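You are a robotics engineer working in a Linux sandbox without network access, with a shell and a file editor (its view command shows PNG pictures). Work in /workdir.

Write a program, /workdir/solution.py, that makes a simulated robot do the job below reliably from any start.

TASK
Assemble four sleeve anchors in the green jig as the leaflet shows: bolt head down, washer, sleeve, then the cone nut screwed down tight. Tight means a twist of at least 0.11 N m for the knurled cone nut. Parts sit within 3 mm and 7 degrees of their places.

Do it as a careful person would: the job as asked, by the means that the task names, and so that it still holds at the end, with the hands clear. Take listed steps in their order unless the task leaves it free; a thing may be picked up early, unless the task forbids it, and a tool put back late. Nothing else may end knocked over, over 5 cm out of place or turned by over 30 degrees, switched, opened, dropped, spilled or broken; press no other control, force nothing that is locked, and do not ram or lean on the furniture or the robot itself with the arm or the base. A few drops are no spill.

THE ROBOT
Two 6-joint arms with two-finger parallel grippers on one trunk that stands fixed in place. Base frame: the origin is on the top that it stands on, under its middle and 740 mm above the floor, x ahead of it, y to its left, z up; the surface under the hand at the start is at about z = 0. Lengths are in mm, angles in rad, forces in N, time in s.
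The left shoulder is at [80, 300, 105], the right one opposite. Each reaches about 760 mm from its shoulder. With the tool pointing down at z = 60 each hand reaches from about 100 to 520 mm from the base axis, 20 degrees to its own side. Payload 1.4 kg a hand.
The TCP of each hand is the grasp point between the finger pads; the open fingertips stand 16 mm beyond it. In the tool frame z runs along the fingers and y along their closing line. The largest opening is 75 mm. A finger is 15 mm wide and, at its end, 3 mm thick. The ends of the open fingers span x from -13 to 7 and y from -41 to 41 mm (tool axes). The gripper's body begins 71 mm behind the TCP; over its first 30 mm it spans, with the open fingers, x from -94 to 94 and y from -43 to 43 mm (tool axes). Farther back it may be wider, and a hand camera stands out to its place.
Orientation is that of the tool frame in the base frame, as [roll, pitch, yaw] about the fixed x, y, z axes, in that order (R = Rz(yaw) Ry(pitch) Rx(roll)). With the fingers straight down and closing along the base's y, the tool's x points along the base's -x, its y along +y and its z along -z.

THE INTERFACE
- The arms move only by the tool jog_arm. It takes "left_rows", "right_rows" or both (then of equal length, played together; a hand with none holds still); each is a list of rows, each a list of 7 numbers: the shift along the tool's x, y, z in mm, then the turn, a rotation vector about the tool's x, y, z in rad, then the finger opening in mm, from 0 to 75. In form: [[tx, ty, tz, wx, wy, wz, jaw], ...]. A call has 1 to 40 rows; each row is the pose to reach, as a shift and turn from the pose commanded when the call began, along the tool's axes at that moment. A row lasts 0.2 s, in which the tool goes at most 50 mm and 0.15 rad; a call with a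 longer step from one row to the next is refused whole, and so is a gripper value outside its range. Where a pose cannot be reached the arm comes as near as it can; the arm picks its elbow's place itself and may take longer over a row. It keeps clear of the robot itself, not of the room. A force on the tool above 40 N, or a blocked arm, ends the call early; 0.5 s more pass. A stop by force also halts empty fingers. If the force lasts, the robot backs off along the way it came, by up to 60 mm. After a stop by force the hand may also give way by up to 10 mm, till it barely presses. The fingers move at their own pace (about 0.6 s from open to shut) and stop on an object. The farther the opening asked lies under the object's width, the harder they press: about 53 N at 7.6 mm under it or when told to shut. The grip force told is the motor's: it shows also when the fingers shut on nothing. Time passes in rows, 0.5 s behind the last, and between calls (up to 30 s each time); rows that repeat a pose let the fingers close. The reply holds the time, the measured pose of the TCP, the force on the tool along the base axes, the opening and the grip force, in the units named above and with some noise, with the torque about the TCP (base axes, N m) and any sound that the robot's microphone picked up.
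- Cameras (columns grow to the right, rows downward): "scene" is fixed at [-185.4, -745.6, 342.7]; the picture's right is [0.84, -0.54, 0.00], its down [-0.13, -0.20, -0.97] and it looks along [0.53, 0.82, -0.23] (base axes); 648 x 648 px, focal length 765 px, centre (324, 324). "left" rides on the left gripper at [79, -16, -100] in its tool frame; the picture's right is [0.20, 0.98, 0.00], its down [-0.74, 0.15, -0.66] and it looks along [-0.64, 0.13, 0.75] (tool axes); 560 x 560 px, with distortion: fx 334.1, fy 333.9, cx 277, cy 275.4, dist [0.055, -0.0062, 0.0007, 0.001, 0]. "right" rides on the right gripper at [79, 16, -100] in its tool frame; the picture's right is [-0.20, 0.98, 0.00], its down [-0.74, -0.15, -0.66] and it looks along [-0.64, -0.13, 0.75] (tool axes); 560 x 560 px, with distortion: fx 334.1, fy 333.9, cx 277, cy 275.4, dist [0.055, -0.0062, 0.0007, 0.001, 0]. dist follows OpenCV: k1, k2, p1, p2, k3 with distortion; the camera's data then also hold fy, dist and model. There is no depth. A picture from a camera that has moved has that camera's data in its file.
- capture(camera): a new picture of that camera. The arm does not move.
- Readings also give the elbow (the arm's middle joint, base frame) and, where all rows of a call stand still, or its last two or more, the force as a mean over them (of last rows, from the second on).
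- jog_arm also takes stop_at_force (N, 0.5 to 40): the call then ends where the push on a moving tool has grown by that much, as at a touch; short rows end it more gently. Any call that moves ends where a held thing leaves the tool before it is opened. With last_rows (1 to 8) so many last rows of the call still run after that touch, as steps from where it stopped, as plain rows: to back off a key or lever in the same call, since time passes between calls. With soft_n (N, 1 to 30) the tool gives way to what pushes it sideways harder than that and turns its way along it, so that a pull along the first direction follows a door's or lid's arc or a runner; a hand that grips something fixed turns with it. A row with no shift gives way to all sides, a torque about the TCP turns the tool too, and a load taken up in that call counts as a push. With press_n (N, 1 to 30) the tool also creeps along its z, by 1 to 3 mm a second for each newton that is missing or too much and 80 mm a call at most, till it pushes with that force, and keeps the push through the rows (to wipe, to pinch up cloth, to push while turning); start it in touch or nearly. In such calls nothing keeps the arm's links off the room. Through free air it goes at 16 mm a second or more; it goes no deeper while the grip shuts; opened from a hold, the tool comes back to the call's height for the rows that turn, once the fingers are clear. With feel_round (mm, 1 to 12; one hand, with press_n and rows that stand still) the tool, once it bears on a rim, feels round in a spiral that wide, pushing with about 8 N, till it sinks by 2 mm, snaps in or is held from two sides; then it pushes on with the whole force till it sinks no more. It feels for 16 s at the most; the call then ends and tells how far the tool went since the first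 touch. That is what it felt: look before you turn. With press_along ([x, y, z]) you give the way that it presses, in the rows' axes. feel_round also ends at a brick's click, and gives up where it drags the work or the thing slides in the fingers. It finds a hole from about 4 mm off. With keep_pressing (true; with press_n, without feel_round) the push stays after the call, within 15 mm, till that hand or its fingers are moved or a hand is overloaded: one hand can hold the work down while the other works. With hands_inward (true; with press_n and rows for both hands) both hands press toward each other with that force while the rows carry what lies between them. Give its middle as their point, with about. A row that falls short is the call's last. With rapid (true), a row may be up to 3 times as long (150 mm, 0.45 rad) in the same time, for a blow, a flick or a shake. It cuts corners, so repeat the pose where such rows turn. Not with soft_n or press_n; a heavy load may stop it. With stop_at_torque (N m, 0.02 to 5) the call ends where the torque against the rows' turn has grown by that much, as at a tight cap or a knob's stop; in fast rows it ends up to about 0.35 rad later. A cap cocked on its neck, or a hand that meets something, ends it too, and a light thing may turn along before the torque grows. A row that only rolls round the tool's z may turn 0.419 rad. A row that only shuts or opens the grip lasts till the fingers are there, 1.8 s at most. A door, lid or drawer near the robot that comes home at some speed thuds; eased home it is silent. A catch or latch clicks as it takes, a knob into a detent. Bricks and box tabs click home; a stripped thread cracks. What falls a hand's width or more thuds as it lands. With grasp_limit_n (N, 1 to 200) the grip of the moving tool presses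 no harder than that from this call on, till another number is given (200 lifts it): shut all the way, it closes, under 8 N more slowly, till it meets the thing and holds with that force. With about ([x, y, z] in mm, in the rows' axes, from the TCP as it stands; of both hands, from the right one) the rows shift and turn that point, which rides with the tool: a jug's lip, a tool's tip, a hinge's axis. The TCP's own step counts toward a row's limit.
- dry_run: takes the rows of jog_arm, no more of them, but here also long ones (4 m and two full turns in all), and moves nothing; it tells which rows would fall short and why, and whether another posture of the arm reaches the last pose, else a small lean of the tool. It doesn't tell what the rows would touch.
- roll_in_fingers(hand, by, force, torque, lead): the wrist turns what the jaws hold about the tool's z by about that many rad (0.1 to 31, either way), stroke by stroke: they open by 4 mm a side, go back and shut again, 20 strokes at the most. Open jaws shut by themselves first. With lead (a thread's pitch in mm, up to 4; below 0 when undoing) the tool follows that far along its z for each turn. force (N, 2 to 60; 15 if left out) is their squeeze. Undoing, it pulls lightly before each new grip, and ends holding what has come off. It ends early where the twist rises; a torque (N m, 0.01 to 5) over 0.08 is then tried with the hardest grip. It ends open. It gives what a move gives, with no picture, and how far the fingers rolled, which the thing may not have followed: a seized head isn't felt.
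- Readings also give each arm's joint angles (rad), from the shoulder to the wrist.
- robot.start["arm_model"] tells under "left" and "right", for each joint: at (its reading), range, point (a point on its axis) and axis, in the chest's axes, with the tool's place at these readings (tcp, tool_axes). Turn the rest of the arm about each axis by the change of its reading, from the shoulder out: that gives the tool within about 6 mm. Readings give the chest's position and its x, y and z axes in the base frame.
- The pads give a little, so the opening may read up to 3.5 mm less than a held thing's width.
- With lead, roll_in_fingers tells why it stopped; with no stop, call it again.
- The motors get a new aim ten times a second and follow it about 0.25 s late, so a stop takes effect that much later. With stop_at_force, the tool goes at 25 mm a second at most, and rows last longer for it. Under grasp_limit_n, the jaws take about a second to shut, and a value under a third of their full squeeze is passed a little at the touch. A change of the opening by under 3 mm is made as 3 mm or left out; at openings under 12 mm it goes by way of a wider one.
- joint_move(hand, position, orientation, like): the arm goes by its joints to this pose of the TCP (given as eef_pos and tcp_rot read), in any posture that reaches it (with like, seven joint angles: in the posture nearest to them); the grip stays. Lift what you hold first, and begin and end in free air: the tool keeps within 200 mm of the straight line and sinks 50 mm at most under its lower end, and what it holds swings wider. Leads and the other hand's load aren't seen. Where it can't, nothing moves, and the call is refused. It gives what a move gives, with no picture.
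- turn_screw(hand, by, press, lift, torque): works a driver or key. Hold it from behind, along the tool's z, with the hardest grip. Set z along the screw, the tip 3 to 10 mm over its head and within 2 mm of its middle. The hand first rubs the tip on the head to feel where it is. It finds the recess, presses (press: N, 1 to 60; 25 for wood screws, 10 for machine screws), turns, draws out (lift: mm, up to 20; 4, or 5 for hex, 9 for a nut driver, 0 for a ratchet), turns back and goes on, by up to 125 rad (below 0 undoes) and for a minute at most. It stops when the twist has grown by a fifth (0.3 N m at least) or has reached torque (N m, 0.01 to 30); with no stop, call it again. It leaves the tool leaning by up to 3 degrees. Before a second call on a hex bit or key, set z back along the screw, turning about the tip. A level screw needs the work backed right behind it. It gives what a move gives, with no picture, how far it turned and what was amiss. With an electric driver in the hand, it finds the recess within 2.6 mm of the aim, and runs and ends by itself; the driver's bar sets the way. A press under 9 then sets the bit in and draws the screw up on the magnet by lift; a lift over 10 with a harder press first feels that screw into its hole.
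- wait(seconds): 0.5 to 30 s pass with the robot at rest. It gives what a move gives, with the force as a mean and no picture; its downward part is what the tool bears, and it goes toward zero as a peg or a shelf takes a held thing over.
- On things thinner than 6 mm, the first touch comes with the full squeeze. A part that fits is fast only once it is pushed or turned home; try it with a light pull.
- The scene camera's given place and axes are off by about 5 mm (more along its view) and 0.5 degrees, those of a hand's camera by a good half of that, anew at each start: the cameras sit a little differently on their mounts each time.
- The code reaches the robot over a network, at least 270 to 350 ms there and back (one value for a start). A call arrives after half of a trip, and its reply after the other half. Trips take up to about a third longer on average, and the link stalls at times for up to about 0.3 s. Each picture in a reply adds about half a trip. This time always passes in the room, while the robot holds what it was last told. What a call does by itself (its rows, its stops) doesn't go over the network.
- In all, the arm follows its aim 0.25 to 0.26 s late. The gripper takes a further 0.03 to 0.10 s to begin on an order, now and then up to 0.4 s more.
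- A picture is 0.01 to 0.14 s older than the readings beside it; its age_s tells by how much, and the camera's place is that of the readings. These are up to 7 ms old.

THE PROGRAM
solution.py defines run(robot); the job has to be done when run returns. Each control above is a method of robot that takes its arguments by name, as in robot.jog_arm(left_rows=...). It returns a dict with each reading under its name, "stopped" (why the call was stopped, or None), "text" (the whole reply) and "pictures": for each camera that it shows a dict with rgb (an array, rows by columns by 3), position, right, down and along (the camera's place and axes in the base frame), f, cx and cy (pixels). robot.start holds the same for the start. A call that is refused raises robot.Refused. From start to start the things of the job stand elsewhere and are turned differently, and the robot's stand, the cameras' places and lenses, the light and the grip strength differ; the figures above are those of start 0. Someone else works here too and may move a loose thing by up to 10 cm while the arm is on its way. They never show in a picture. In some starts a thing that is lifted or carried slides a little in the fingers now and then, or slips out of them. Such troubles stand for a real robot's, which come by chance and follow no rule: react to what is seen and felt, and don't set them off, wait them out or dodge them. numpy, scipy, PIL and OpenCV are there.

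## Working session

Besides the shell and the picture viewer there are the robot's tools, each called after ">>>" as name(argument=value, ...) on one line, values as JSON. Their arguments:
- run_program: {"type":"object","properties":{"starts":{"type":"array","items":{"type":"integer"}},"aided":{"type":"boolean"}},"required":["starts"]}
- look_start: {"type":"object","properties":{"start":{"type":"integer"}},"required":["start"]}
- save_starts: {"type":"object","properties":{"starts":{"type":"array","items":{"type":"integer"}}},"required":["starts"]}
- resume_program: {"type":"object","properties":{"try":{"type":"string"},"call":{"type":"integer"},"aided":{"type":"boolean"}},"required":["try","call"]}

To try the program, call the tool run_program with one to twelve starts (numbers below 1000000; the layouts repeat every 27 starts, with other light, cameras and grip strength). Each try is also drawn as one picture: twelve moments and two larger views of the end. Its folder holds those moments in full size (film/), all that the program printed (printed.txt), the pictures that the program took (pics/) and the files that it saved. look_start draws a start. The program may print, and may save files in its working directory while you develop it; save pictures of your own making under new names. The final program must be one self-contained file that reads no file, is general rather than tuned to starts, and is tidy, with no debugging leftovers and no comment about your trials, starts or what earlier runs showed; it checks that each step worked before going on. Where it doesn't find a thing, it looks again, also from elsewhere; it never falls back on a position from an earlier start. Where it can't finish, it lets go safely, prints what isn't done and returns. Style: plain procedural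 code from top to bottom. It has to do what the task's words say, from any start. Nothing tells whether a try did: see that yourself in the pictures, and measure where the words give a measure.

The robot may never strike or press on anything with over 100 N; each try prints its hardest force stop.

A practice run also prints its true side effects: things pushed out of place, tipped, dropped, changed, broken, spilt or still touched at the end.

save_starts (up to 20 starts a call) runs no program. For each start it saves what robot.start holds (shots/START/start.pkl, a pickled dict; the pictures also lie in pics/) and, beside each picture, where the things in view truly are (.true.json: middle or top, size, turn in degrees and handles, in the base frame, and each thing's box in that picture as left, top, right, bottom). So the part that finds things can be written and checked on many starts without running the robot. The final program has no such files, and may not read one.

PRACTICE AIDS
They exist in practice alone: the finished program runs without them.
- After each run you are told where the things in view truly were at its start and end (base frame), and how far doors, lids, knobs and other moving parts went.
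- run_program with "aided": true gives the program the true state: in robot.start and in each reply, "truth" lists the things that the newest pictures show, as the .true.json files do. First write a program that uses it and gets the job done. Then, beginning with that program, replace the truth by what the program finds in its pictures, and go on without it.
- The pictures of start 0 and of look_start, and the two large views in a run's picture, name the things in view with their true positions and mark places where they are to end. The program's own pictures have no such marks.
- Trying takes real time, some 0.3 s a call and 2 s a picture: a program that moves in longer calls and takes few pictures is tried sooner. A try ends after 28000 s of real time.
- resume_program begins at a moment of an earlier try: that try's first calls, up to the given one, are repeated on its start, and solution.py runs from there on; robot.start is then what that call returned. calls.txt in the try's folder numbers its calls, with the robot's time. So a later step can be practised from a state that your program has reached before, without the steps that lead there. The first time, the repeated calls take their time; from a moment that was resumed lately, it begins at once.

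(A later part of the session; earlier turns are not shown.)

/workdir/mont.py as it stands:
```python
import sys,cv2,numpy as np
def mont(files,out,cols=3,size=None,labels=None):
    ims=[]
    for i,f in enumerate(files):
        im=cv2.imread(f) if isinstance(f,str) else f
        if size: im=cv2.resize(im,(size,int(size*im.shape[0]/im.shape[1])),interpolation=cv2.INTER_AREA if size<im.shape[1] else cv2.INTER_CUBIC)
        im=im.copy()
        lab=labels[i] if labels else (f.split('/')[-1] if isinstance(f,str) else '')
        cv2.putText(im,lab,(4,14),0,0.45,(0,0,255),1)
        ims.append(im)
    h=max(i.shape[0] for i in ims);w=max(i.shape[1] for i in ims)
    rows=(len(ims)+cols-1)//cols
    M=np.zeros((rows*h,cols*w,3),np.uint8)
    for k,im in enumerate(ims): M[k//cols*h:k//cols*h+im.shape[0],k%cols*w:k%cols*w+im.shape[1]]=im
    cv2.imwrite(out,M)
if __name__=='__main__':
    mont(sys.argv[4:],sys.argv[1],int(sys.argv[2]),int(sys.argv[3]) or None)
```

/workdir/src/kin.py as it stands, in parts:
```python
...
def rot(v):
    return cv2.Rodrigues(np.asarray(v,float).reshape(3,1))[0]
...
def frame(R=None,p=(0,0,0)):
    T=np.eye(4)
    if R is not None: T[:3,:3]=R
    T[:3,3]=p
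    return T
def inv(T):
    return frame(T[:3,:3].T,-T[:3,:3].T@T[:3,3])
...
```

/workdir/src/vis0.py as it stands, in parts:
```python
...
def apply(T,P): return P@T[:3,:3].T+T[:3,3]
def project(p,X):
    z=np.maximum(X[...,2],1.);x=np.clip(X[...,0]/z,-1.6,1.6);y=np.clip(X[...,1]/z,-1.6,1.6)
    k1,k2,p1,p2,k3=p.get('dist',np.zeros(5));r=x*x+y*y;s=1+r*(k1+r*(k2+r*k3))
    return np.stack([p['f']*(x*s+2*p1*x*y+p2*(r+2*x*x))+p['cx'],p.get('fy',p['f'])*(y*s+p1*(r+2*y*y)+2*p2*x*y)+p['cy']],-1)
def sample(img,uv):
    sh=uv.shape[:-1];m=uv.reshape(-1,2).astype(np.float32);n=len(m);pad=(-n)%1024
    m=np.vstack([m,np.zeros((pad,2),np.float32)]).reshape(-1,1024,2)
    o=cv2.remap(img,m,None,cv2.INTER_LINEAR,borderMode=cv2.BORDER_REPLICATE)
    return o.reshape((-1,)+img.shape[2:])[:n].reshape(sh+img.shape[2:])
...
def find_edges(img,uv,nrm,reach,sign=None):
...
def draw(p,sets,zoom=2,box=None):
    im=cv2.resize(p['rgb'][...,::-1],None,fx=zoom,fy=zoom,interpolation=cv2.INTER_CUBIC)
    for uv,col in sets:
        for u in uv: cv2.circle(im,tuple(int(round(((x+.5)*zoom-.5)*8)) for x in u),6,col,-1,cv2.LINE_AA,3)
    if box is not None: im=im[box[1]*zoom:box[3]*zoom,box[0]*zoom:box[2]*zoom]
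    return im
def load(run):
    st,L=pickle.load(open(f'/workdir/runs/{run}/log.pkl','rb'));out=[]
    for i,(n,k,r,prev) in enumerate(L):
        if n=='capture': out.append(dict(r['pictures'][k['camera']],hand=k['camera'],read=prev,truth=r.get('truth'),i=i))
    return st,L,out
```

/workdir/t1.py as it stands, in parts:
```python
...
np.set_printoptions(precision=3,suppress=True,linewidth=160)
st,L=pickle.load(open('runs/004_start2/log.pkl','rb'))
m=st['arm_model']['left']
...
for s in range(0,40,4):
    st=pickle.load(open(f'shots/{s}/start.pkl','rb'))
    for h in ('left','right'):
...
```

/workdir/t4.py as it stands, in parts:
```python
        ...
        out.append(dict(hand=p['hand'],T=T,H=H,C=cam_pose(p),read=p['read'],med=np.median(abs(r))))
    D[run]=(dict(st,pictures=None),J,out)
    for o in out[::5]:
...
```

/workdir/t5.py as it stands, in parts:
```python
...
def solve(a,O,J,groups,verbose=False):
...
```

View /workdir/v/m1.png

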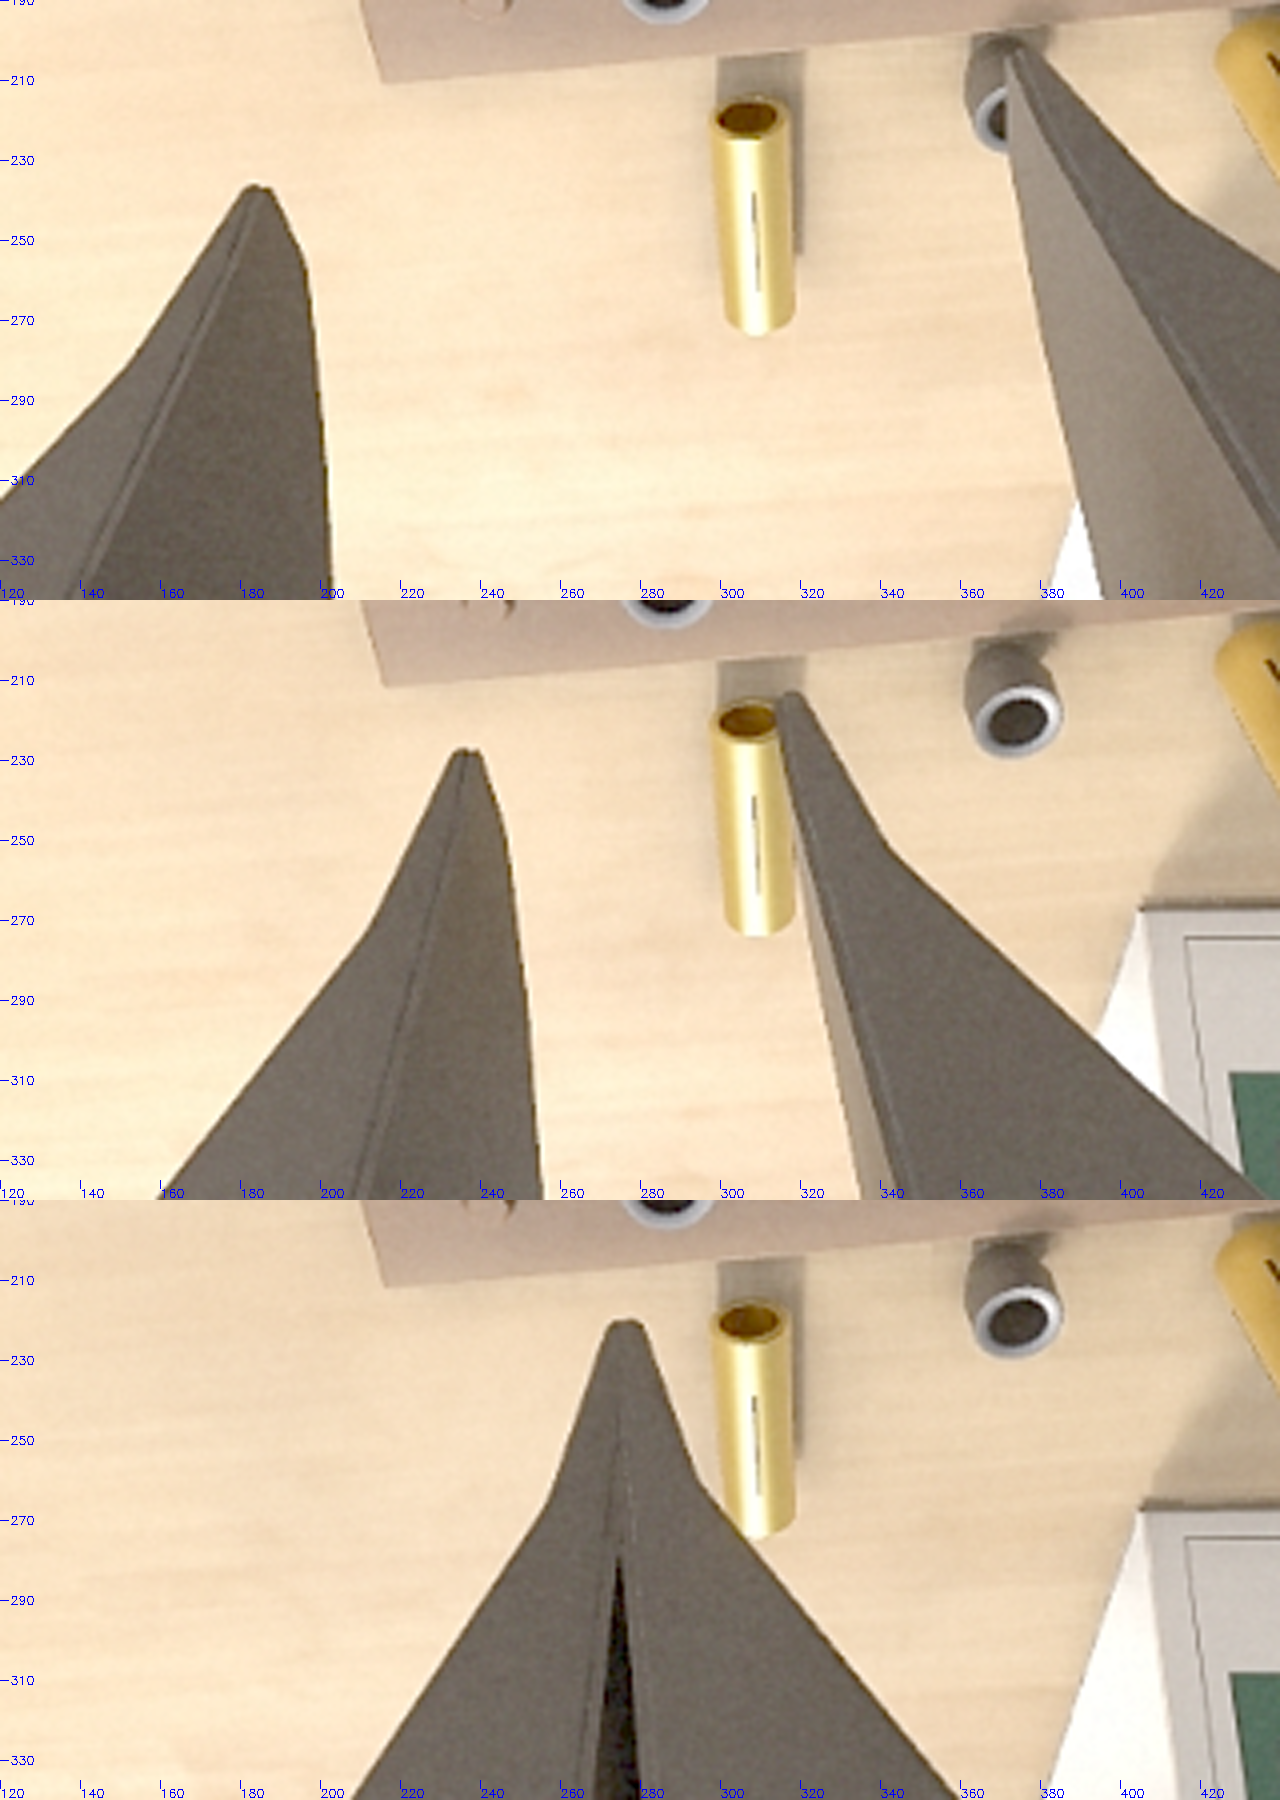

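```bash
cd /workdir; cat > t6.py <<'E'
from src.vis0 import *
from mont import mont
MOUNT={'left':frame(rot([-0.5992,-0.4879,1.3038]),[78.7,-16.4,-100.2]),'right':frame(rot([-0.5144,-0.6326,1.6897]),[78.7,16.4,-100.2])}
V0=np.array([[4,1.6,16],[4,0,16],[-4,0,16],[5.5,5,-3],[8,22,-40],[-38,1,-40],[7,1,-40.]])
ED=[(0,3,7),(3,4,14),(2,5,16),(1,2,3),(0,1,1),(1,6,10)]
def edges(V,jaw):
    out=[];tag=[]
    for s in(1,-1):
        W=(V+[0,jaw/2,0])*[1,s,1]
        for t,(a,b,k) in enumerate(ED):
            f=np.linspace(0,1,k+2)[1:-1,None];d=W[b]-W[a];out.append(np.c_[W[a]+f*d,np.tile(d/np.linalg.norm(d),(k,1))]);tag+=[t]*k
    return np.vstack(out),np.array(tag)
pics=[]
st,L,P=load('006_start12')
for p in P[:12]: pics.append((p,p['read'][p['hand']+'_opening'],(12,p['hand'])))
st,L,P=load('004_start2')
for p in P[3:6]: pics.append((p,p['read'][p['hand']+'_opening'],(2,p['hand'])))
for s in range(40):
    t=pickle.load(open(f'shots/{s}/start.pkl','rb'))
    for h in MOUNT: pics.append((dict(t['pictures'][h],hand=h),t[h+'_opening'],(s,h)))
keys=sorted({k for _,_,k in pics});m={k:np.zeros(6) for k in keys};V=V0.copy()
imgs=[cv2.GaussianBlur(np.sqrt(p['rgb'].astype(np.float32)+8)*16,(0,0),0.6) for p,_,_ in pics]
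def pr(p,k,E,mm): return project(p,apply(inv(MOUNT[k[1]]@frame(rot(mm[3:]),mm[:3])),E))
for (p,jaw,k),im in zip(pics,imgs):
    if jaw<70: continue
    E,tag=edges(V,jaw);E=E[tag<3];best=(-1,)
    g=im.sum(2);gx=cv2.Sobel(cv2.GaussianBlur(g,(0,0),1.5),-1,1,0);gy=cv2.Sobel(cv2.GaussianBlur(g,(0,0),1.5),-1,0,1);G=np.dstack([gx,gy])
    u=pr(p,k,E[:,:3],np.zeros(6));d=pr(p,k,E[:,:3]+E[:,3:],np.zeros(6))-u;d/=np.linalg.norm(d,axis=1)[:,None];n=d[:,::-1]*[1,-1]
    grid=np.stack(np.meshgrid(*[np.arange(-7,7.1,1)]*3),-1).reshape(-1,3)
    X=apply(inv(MOUNT[k[1]]),E[:,:3]);sc=np.sqrt(abs((sample(G,project(p,X[None]-grid[:,None]))*n).sum(2))).sum(1)
    m[k][:3]=grid[sc.argmax()]
for reach in(6,5,4,3,3,2,2,1.5,1.5):
    N=21+6*len(keys);A=np.zeros((N,N));b=np.zeros(N);R=[];TT=[]
    for (p,jaw,k),im in zip(pics,imgs):
        E,tag=edges(V,jaw);u=pr(p,k,E[:,:3],m[k]);d=pr(p,k,E[:,:3]+E[:,3:]*.3,m[k])-u;d/=np.linalg.norm(d,axis=1)[:,None];n=d[:,::-1]*[1,-1]
        off,s=find_edges(im,u,n,reach);w=np.clip(s/25,0,1)**2/(1+(off/(reach*.25))**2)*(1 if k in((12,'left'),(12,'right'),(2,'left')) else .3)
        side=np.sign(E[:,1]);cam=MOUNT[k[1]][1,3];inner=side*(side*jaw/2-cam)
        w*=np.where((tag==2)|(tag==3),inner>np.where(tag==2,14,22),np.where(tag==5,inner<-1,1))
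        J=np.zeros((len(u),N));j=21+6*keys.index(k)
        for c in range(21): J[:,c]=((pr(p,k,edges(V+np.eye(21)[c].reshape(7,3)*.01,jaw)[0][:,:3],m[k])-u)*n).sum(1)/.01
        for c in range(6): J[:,j+c]=((pr(p,k,E[:,:3],m[k]+np.eye(6)[c]*1e-4)-u)*n).sum(1)/1e-4
        A+=J.T@(J*w[:,None]);b+=J.T@(w*off);R.append(off[w>.03]);TT.append(tag[w>.03])
    sig=np.r_[np.full(21,2.),np.tile([2.5]*3+[.004]*3,len(keys))];sig[[14,17,20]]=.01;sig[[4,7]]=.1;sig[[12,15]]=8;x=np.r_[(V-V0).ravel(),np.concatenate([m[k] for k in keys])]
    d=np.linalg.solve(A+np.diag(.3/sig**2),b-.3*x/sig**2);V+=d[:21].reshape(7,3)
    for i,k in enumerate(keys): m[k]+=d[21+6*i:27+6*i]
    R=np.concatenate(R);TT=np.concatenate(TT);print(reach,[np.median(abs(R[TT==t])).round(2).item() for t in range(6)])
print(V);M=np.array([m[k] for k in keys]);M[:,3:]*=57.3
for i in(0,1): print(M[i::2].mean(0),M[i::2].std(0))
for s in(2,3,12):print(s,M[2*s],M[2*s+1])
mont([draw(p,[(pr(p,k,edges(V,jaw)[0][:,:3],m[k]),(0,0,255))],2,(90,190,470,380)) for p,jaw,k in[pics[i] for i in(0,7,11,14,30,41)]],'v/a.png',2)
E
python3 t6.py
```

```text
Traceback (most recent call last):
  File "/workdir/t6.py", line 17, in <module>
    for p in P[3:6]: pics.append((p,p['read'][p['hand']+'_opening'],(2,p['hand'])))
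                                    ~~~~~~~~~^^^^^^^^^^^^^^^^^^^^^^
TypeError: 'float' object is not subscriptable
```

View /workdir/v/a.png

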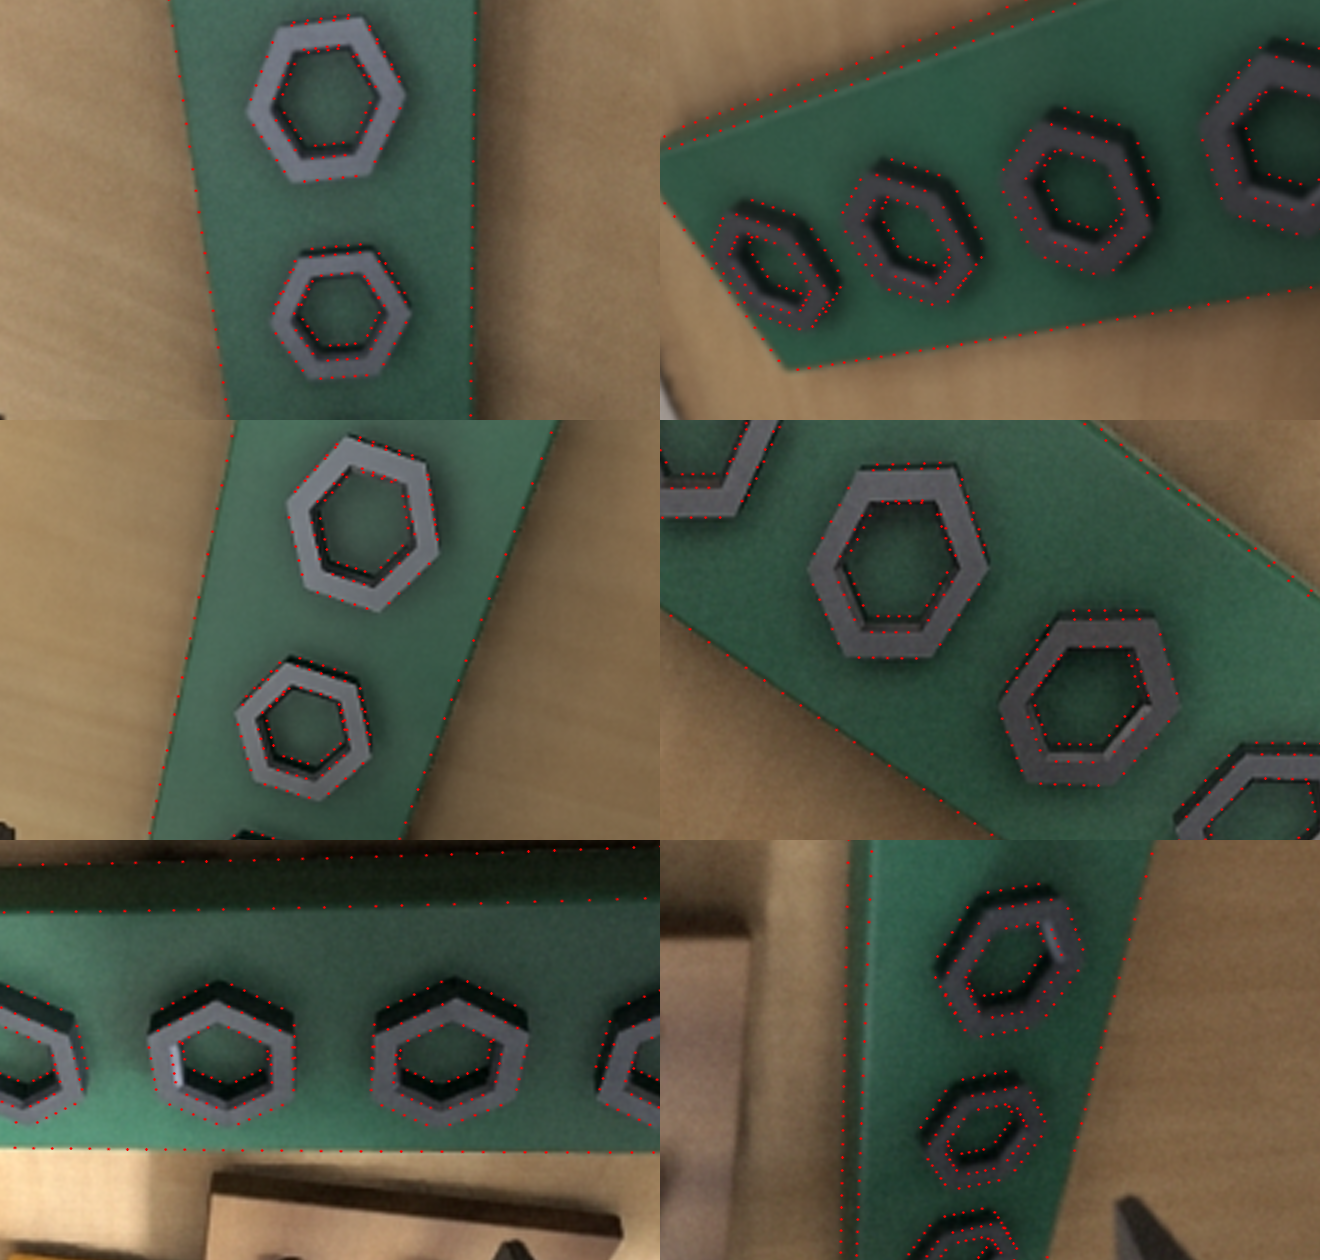

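```bash
cd /workdir; sed -i "s/^for p in P\[3:6\]: .*/for p,j in zip(P[3:6],(75,40.1,19.9)): pics.append((p,j,(2,p['hand'])))/" t6.py; python3 t6.py
```

```text
6 [1.63, 1.83, 1.02, 3.14, 1.38, 1.34]
5 [1.93, 0.93, 0.5, 0.59, 2.94, 1.03]
4 [1.25, 0.26, 0.25, 0.13, 0.95, 0.82]
3 [0.66, 0.14, 0.21, 0.12, 0.76, 0.99]
3 [0.76, 0.15, 0.19, 0.11, 0.6, 1.05]
2 [0.47, 0.16, 0.18, 0.12, 0.26, 0.95]
2 [0.66, 0.11, 0.17, 0.14, 0.19, 0.89]
1.5 [0.56, 0.09, 0.16, 0.14, 0.21, 0.69]
1.5 [0.59, 0.08, 0.16, 0.16, 0.23, 0.51]
[[  0.16   0.87  16.98]
 [  1.58  -0.23  15.39]
 [ -7.27  -0.26  14.05]
 [  6.26   4.74  -5.07]
 [  6.33  19.17 -40.  ]
 [-54.8    2.44 -40.  ]
 [  8.07   2.19 -40.  ]]
[ 0.62 -0.03  0.15 -0.01  0.04 -0.01] [1.68 1.86 3.06 0.05 0.06 0.09]
[-0.25 -0.19 -0.16  0.02  0.02  0.03] [1.31 1.72 3.4  0.06 0.06 0.1 ]
2 [-2.25  5.38 -2.78 -0.2  -0.04 -0.03] [ 0.59 -2.94 -2.81  0.09  0.08  0.14]
3 [-1.99 -1.08 -0.83 -0.01  0.05  0.12] [-2.1  -0.19  0.48  0.05 -0.01  0.07]
12 [ 2.23 -1.32  0.42 -0.01 -0.07 -0.33] [-0.74  3.28  1.63  0.26  0.11 -0.15]
```

View /workdir/v/a.png

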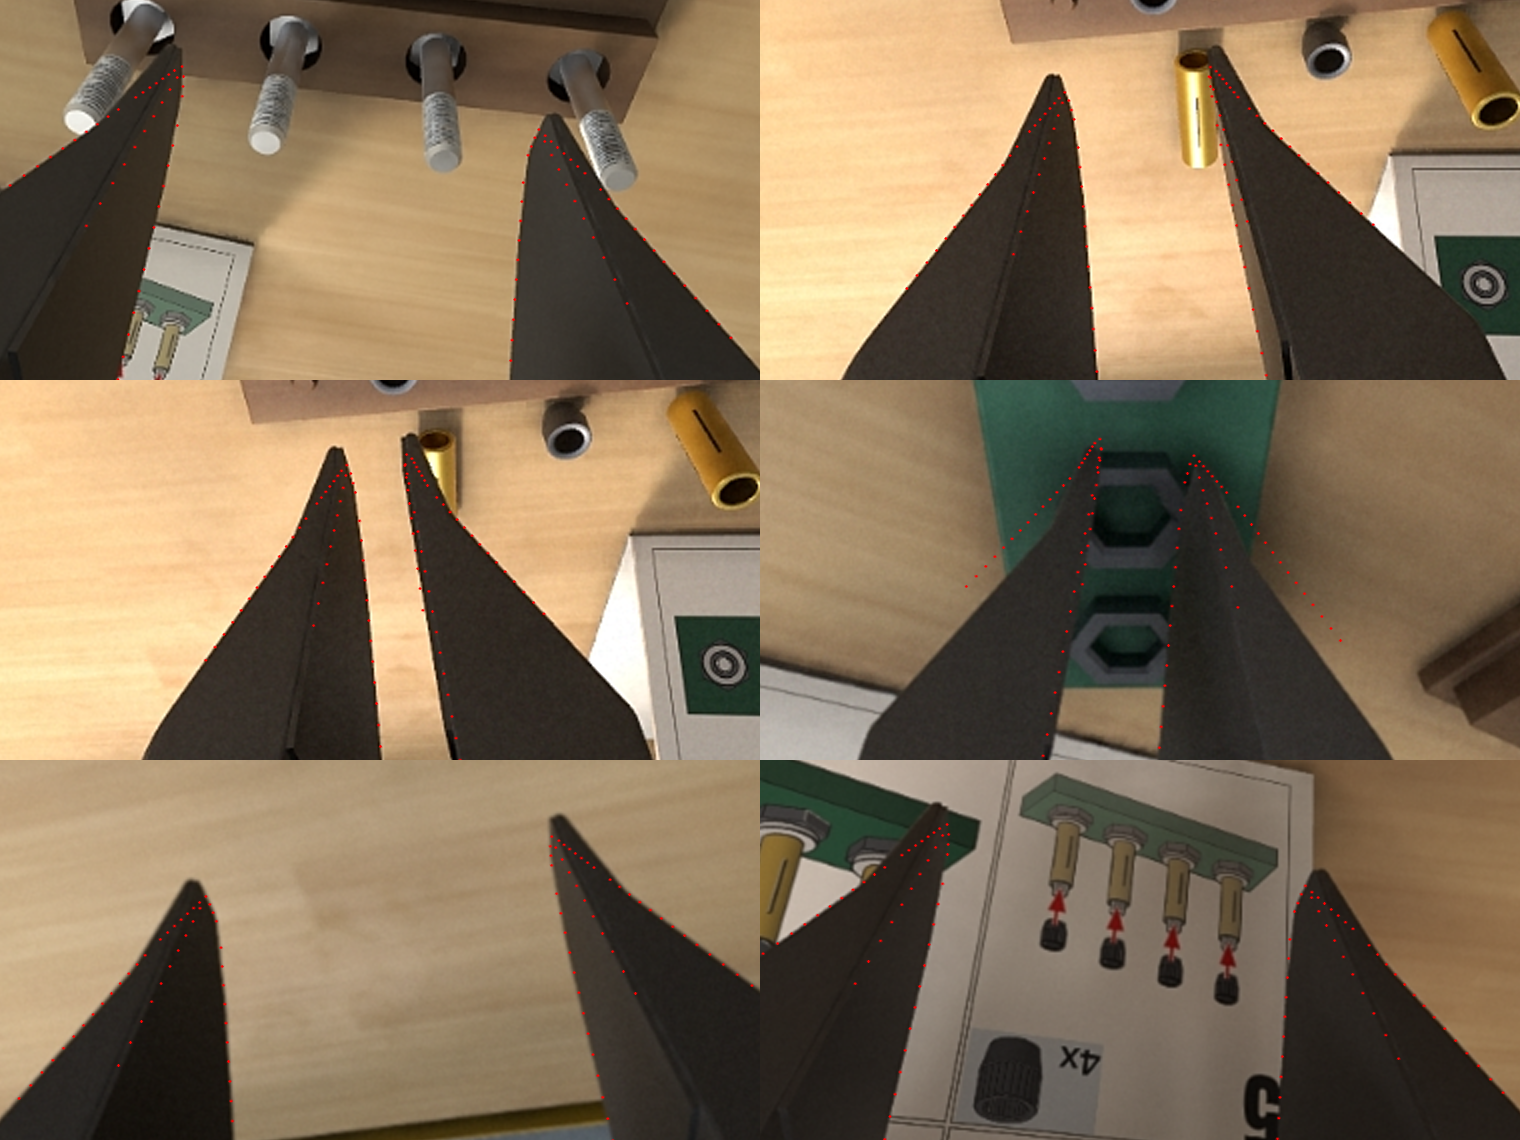

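```bash
cd /workdir; python3 - <<'E'
s=open('t6.py').read()
s=s.replace("keys=sorted(","""from scipy.optimize import least_squares
p0=pics[1][0];Mi=inv(MOUNT['right']@frame(None,[-.3,3.7,1.2]))
obs={0:[(75,-1,181,236.7),(30.1,-1,233.3,227.7),(30.1,1,320.5,213.5),(0,-1,272.5,220.7),(0,1,280,220.5),(75,1,375.5,202)],1:[(75,-1,184.5,236.3),(30.1,-1,237,227.5),(30.1,1,315.5,213.3),(0,1,276.3,220)],2:[(75,-1,196,255),(30.1,-1,246,246)],3:[(75,-1,152,282),(75,1,413,239.5),(30.1,-1,212,273),(30.1,1,342,252),(0,-1,257,266),(0,1,294,260)]}
for k,o in obs.items():
    f=least_squares(lambda v:np.r_[np.concatenate([project(p0,apply(Mi,(v+[0,j/2,0])*[1,s,1]))-[a,b] for j,s,a,b in o]),(v-V0[k])*[.02,2 if k in(1,2) else .02,.02]],V0[k]);V0[k]=f.x;print(k,f.x,abs(f.fun).max())
V0[4:]=[[7,19.5,-40],[-54,2,-40],[8,2,-40]]
keys=sorted(""").replace("E=E[tag<3];best","E=E[(tag<3)|(tag==4)|(tag==0)];best").replace("reach in(6,5,4,3,3,2,2,1.5,1.5)","reach in(4,3,3,2,2,2,1.5,1.5,1.5)")
s=s.replace("if jaw<70: continue","if jaw<70 or any(m[k]): continue").replace("ED=[(0,3,7)","ED=[(0,3,12)")
open('t6.py','w').write(s)
E
python3 t6.py
```

```text
0 [ 5.22  2.17 14.24] 2.8034369894385236
1 [ 5.63  0.73 13.71] 1.479401506723093
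2 [-5.04 -0.06 14.74] 0.3158324155390062
3 [  5.62   7.12 -13.23] 2.9566433498840183
4 [1.37, 1.2, 0.68, 1.05, 0.78, 1.27]
3 [0.11, 0.4, 0.27, 0.21, 0.49, 0.8]
3 [0.08, 0.08, 0.22, 0.1, 0.35, 0.71]
2 [0.08, 0.06, 0.2, 0.09, 0.21, 0.71]
2 [0.07, 0.06, 0.19, 0.09, 0.2, 0.82]
2 [0.07, 0.06, 0.18, 0.09, 0.19, 0.92]
1.5 [0.07, 0.06, 0.17, 0.09, 0.17, 0.95]
1.5 [0.07, 0.05, 0.17, 0.09, 0.19, 1.03]
1.5 [0.07, 0.05, 0.17, 0.09, 0.19, 0.98]
[[  5.67   3.15  13.63]
 [  6.51   0.51  16.43]
 [ -6.79  -0.33  14.42]
 [  5.86   7.55 -11.89]
 [  6.08  19.1  -40.  ]
 [-55.11   2.5  -40.  ]
 [  7.6    1.93 -40.  ]]
[ 0.58  0.05  0.17 -0.01  0.04 -0.  ] [1.67 1.3  2.99 0.09 0.06 0.1 ]
[-0.24  0.14 -0.17  0.01  0.03  0.  ] [1.32 1.68 3.45 0.1  0.05 0.12]
2 [-1.8  -0.45 -1.08 -0.2   0.07  0.  ] [ 0.7  -2.32 -3.1   0.21  0.07  0.16]
3 [-2.03 -0.81 -0.77 -0.05  0.05  0.15] [-2.06  0.27  0.36  0.1  -0.02  0.05]
12 [ 2.24 -1.11  0.46 -0.08 -0.1  -0.3 ] [-0.69  3.5   1.75  0.21  0.09 -0.22]
```

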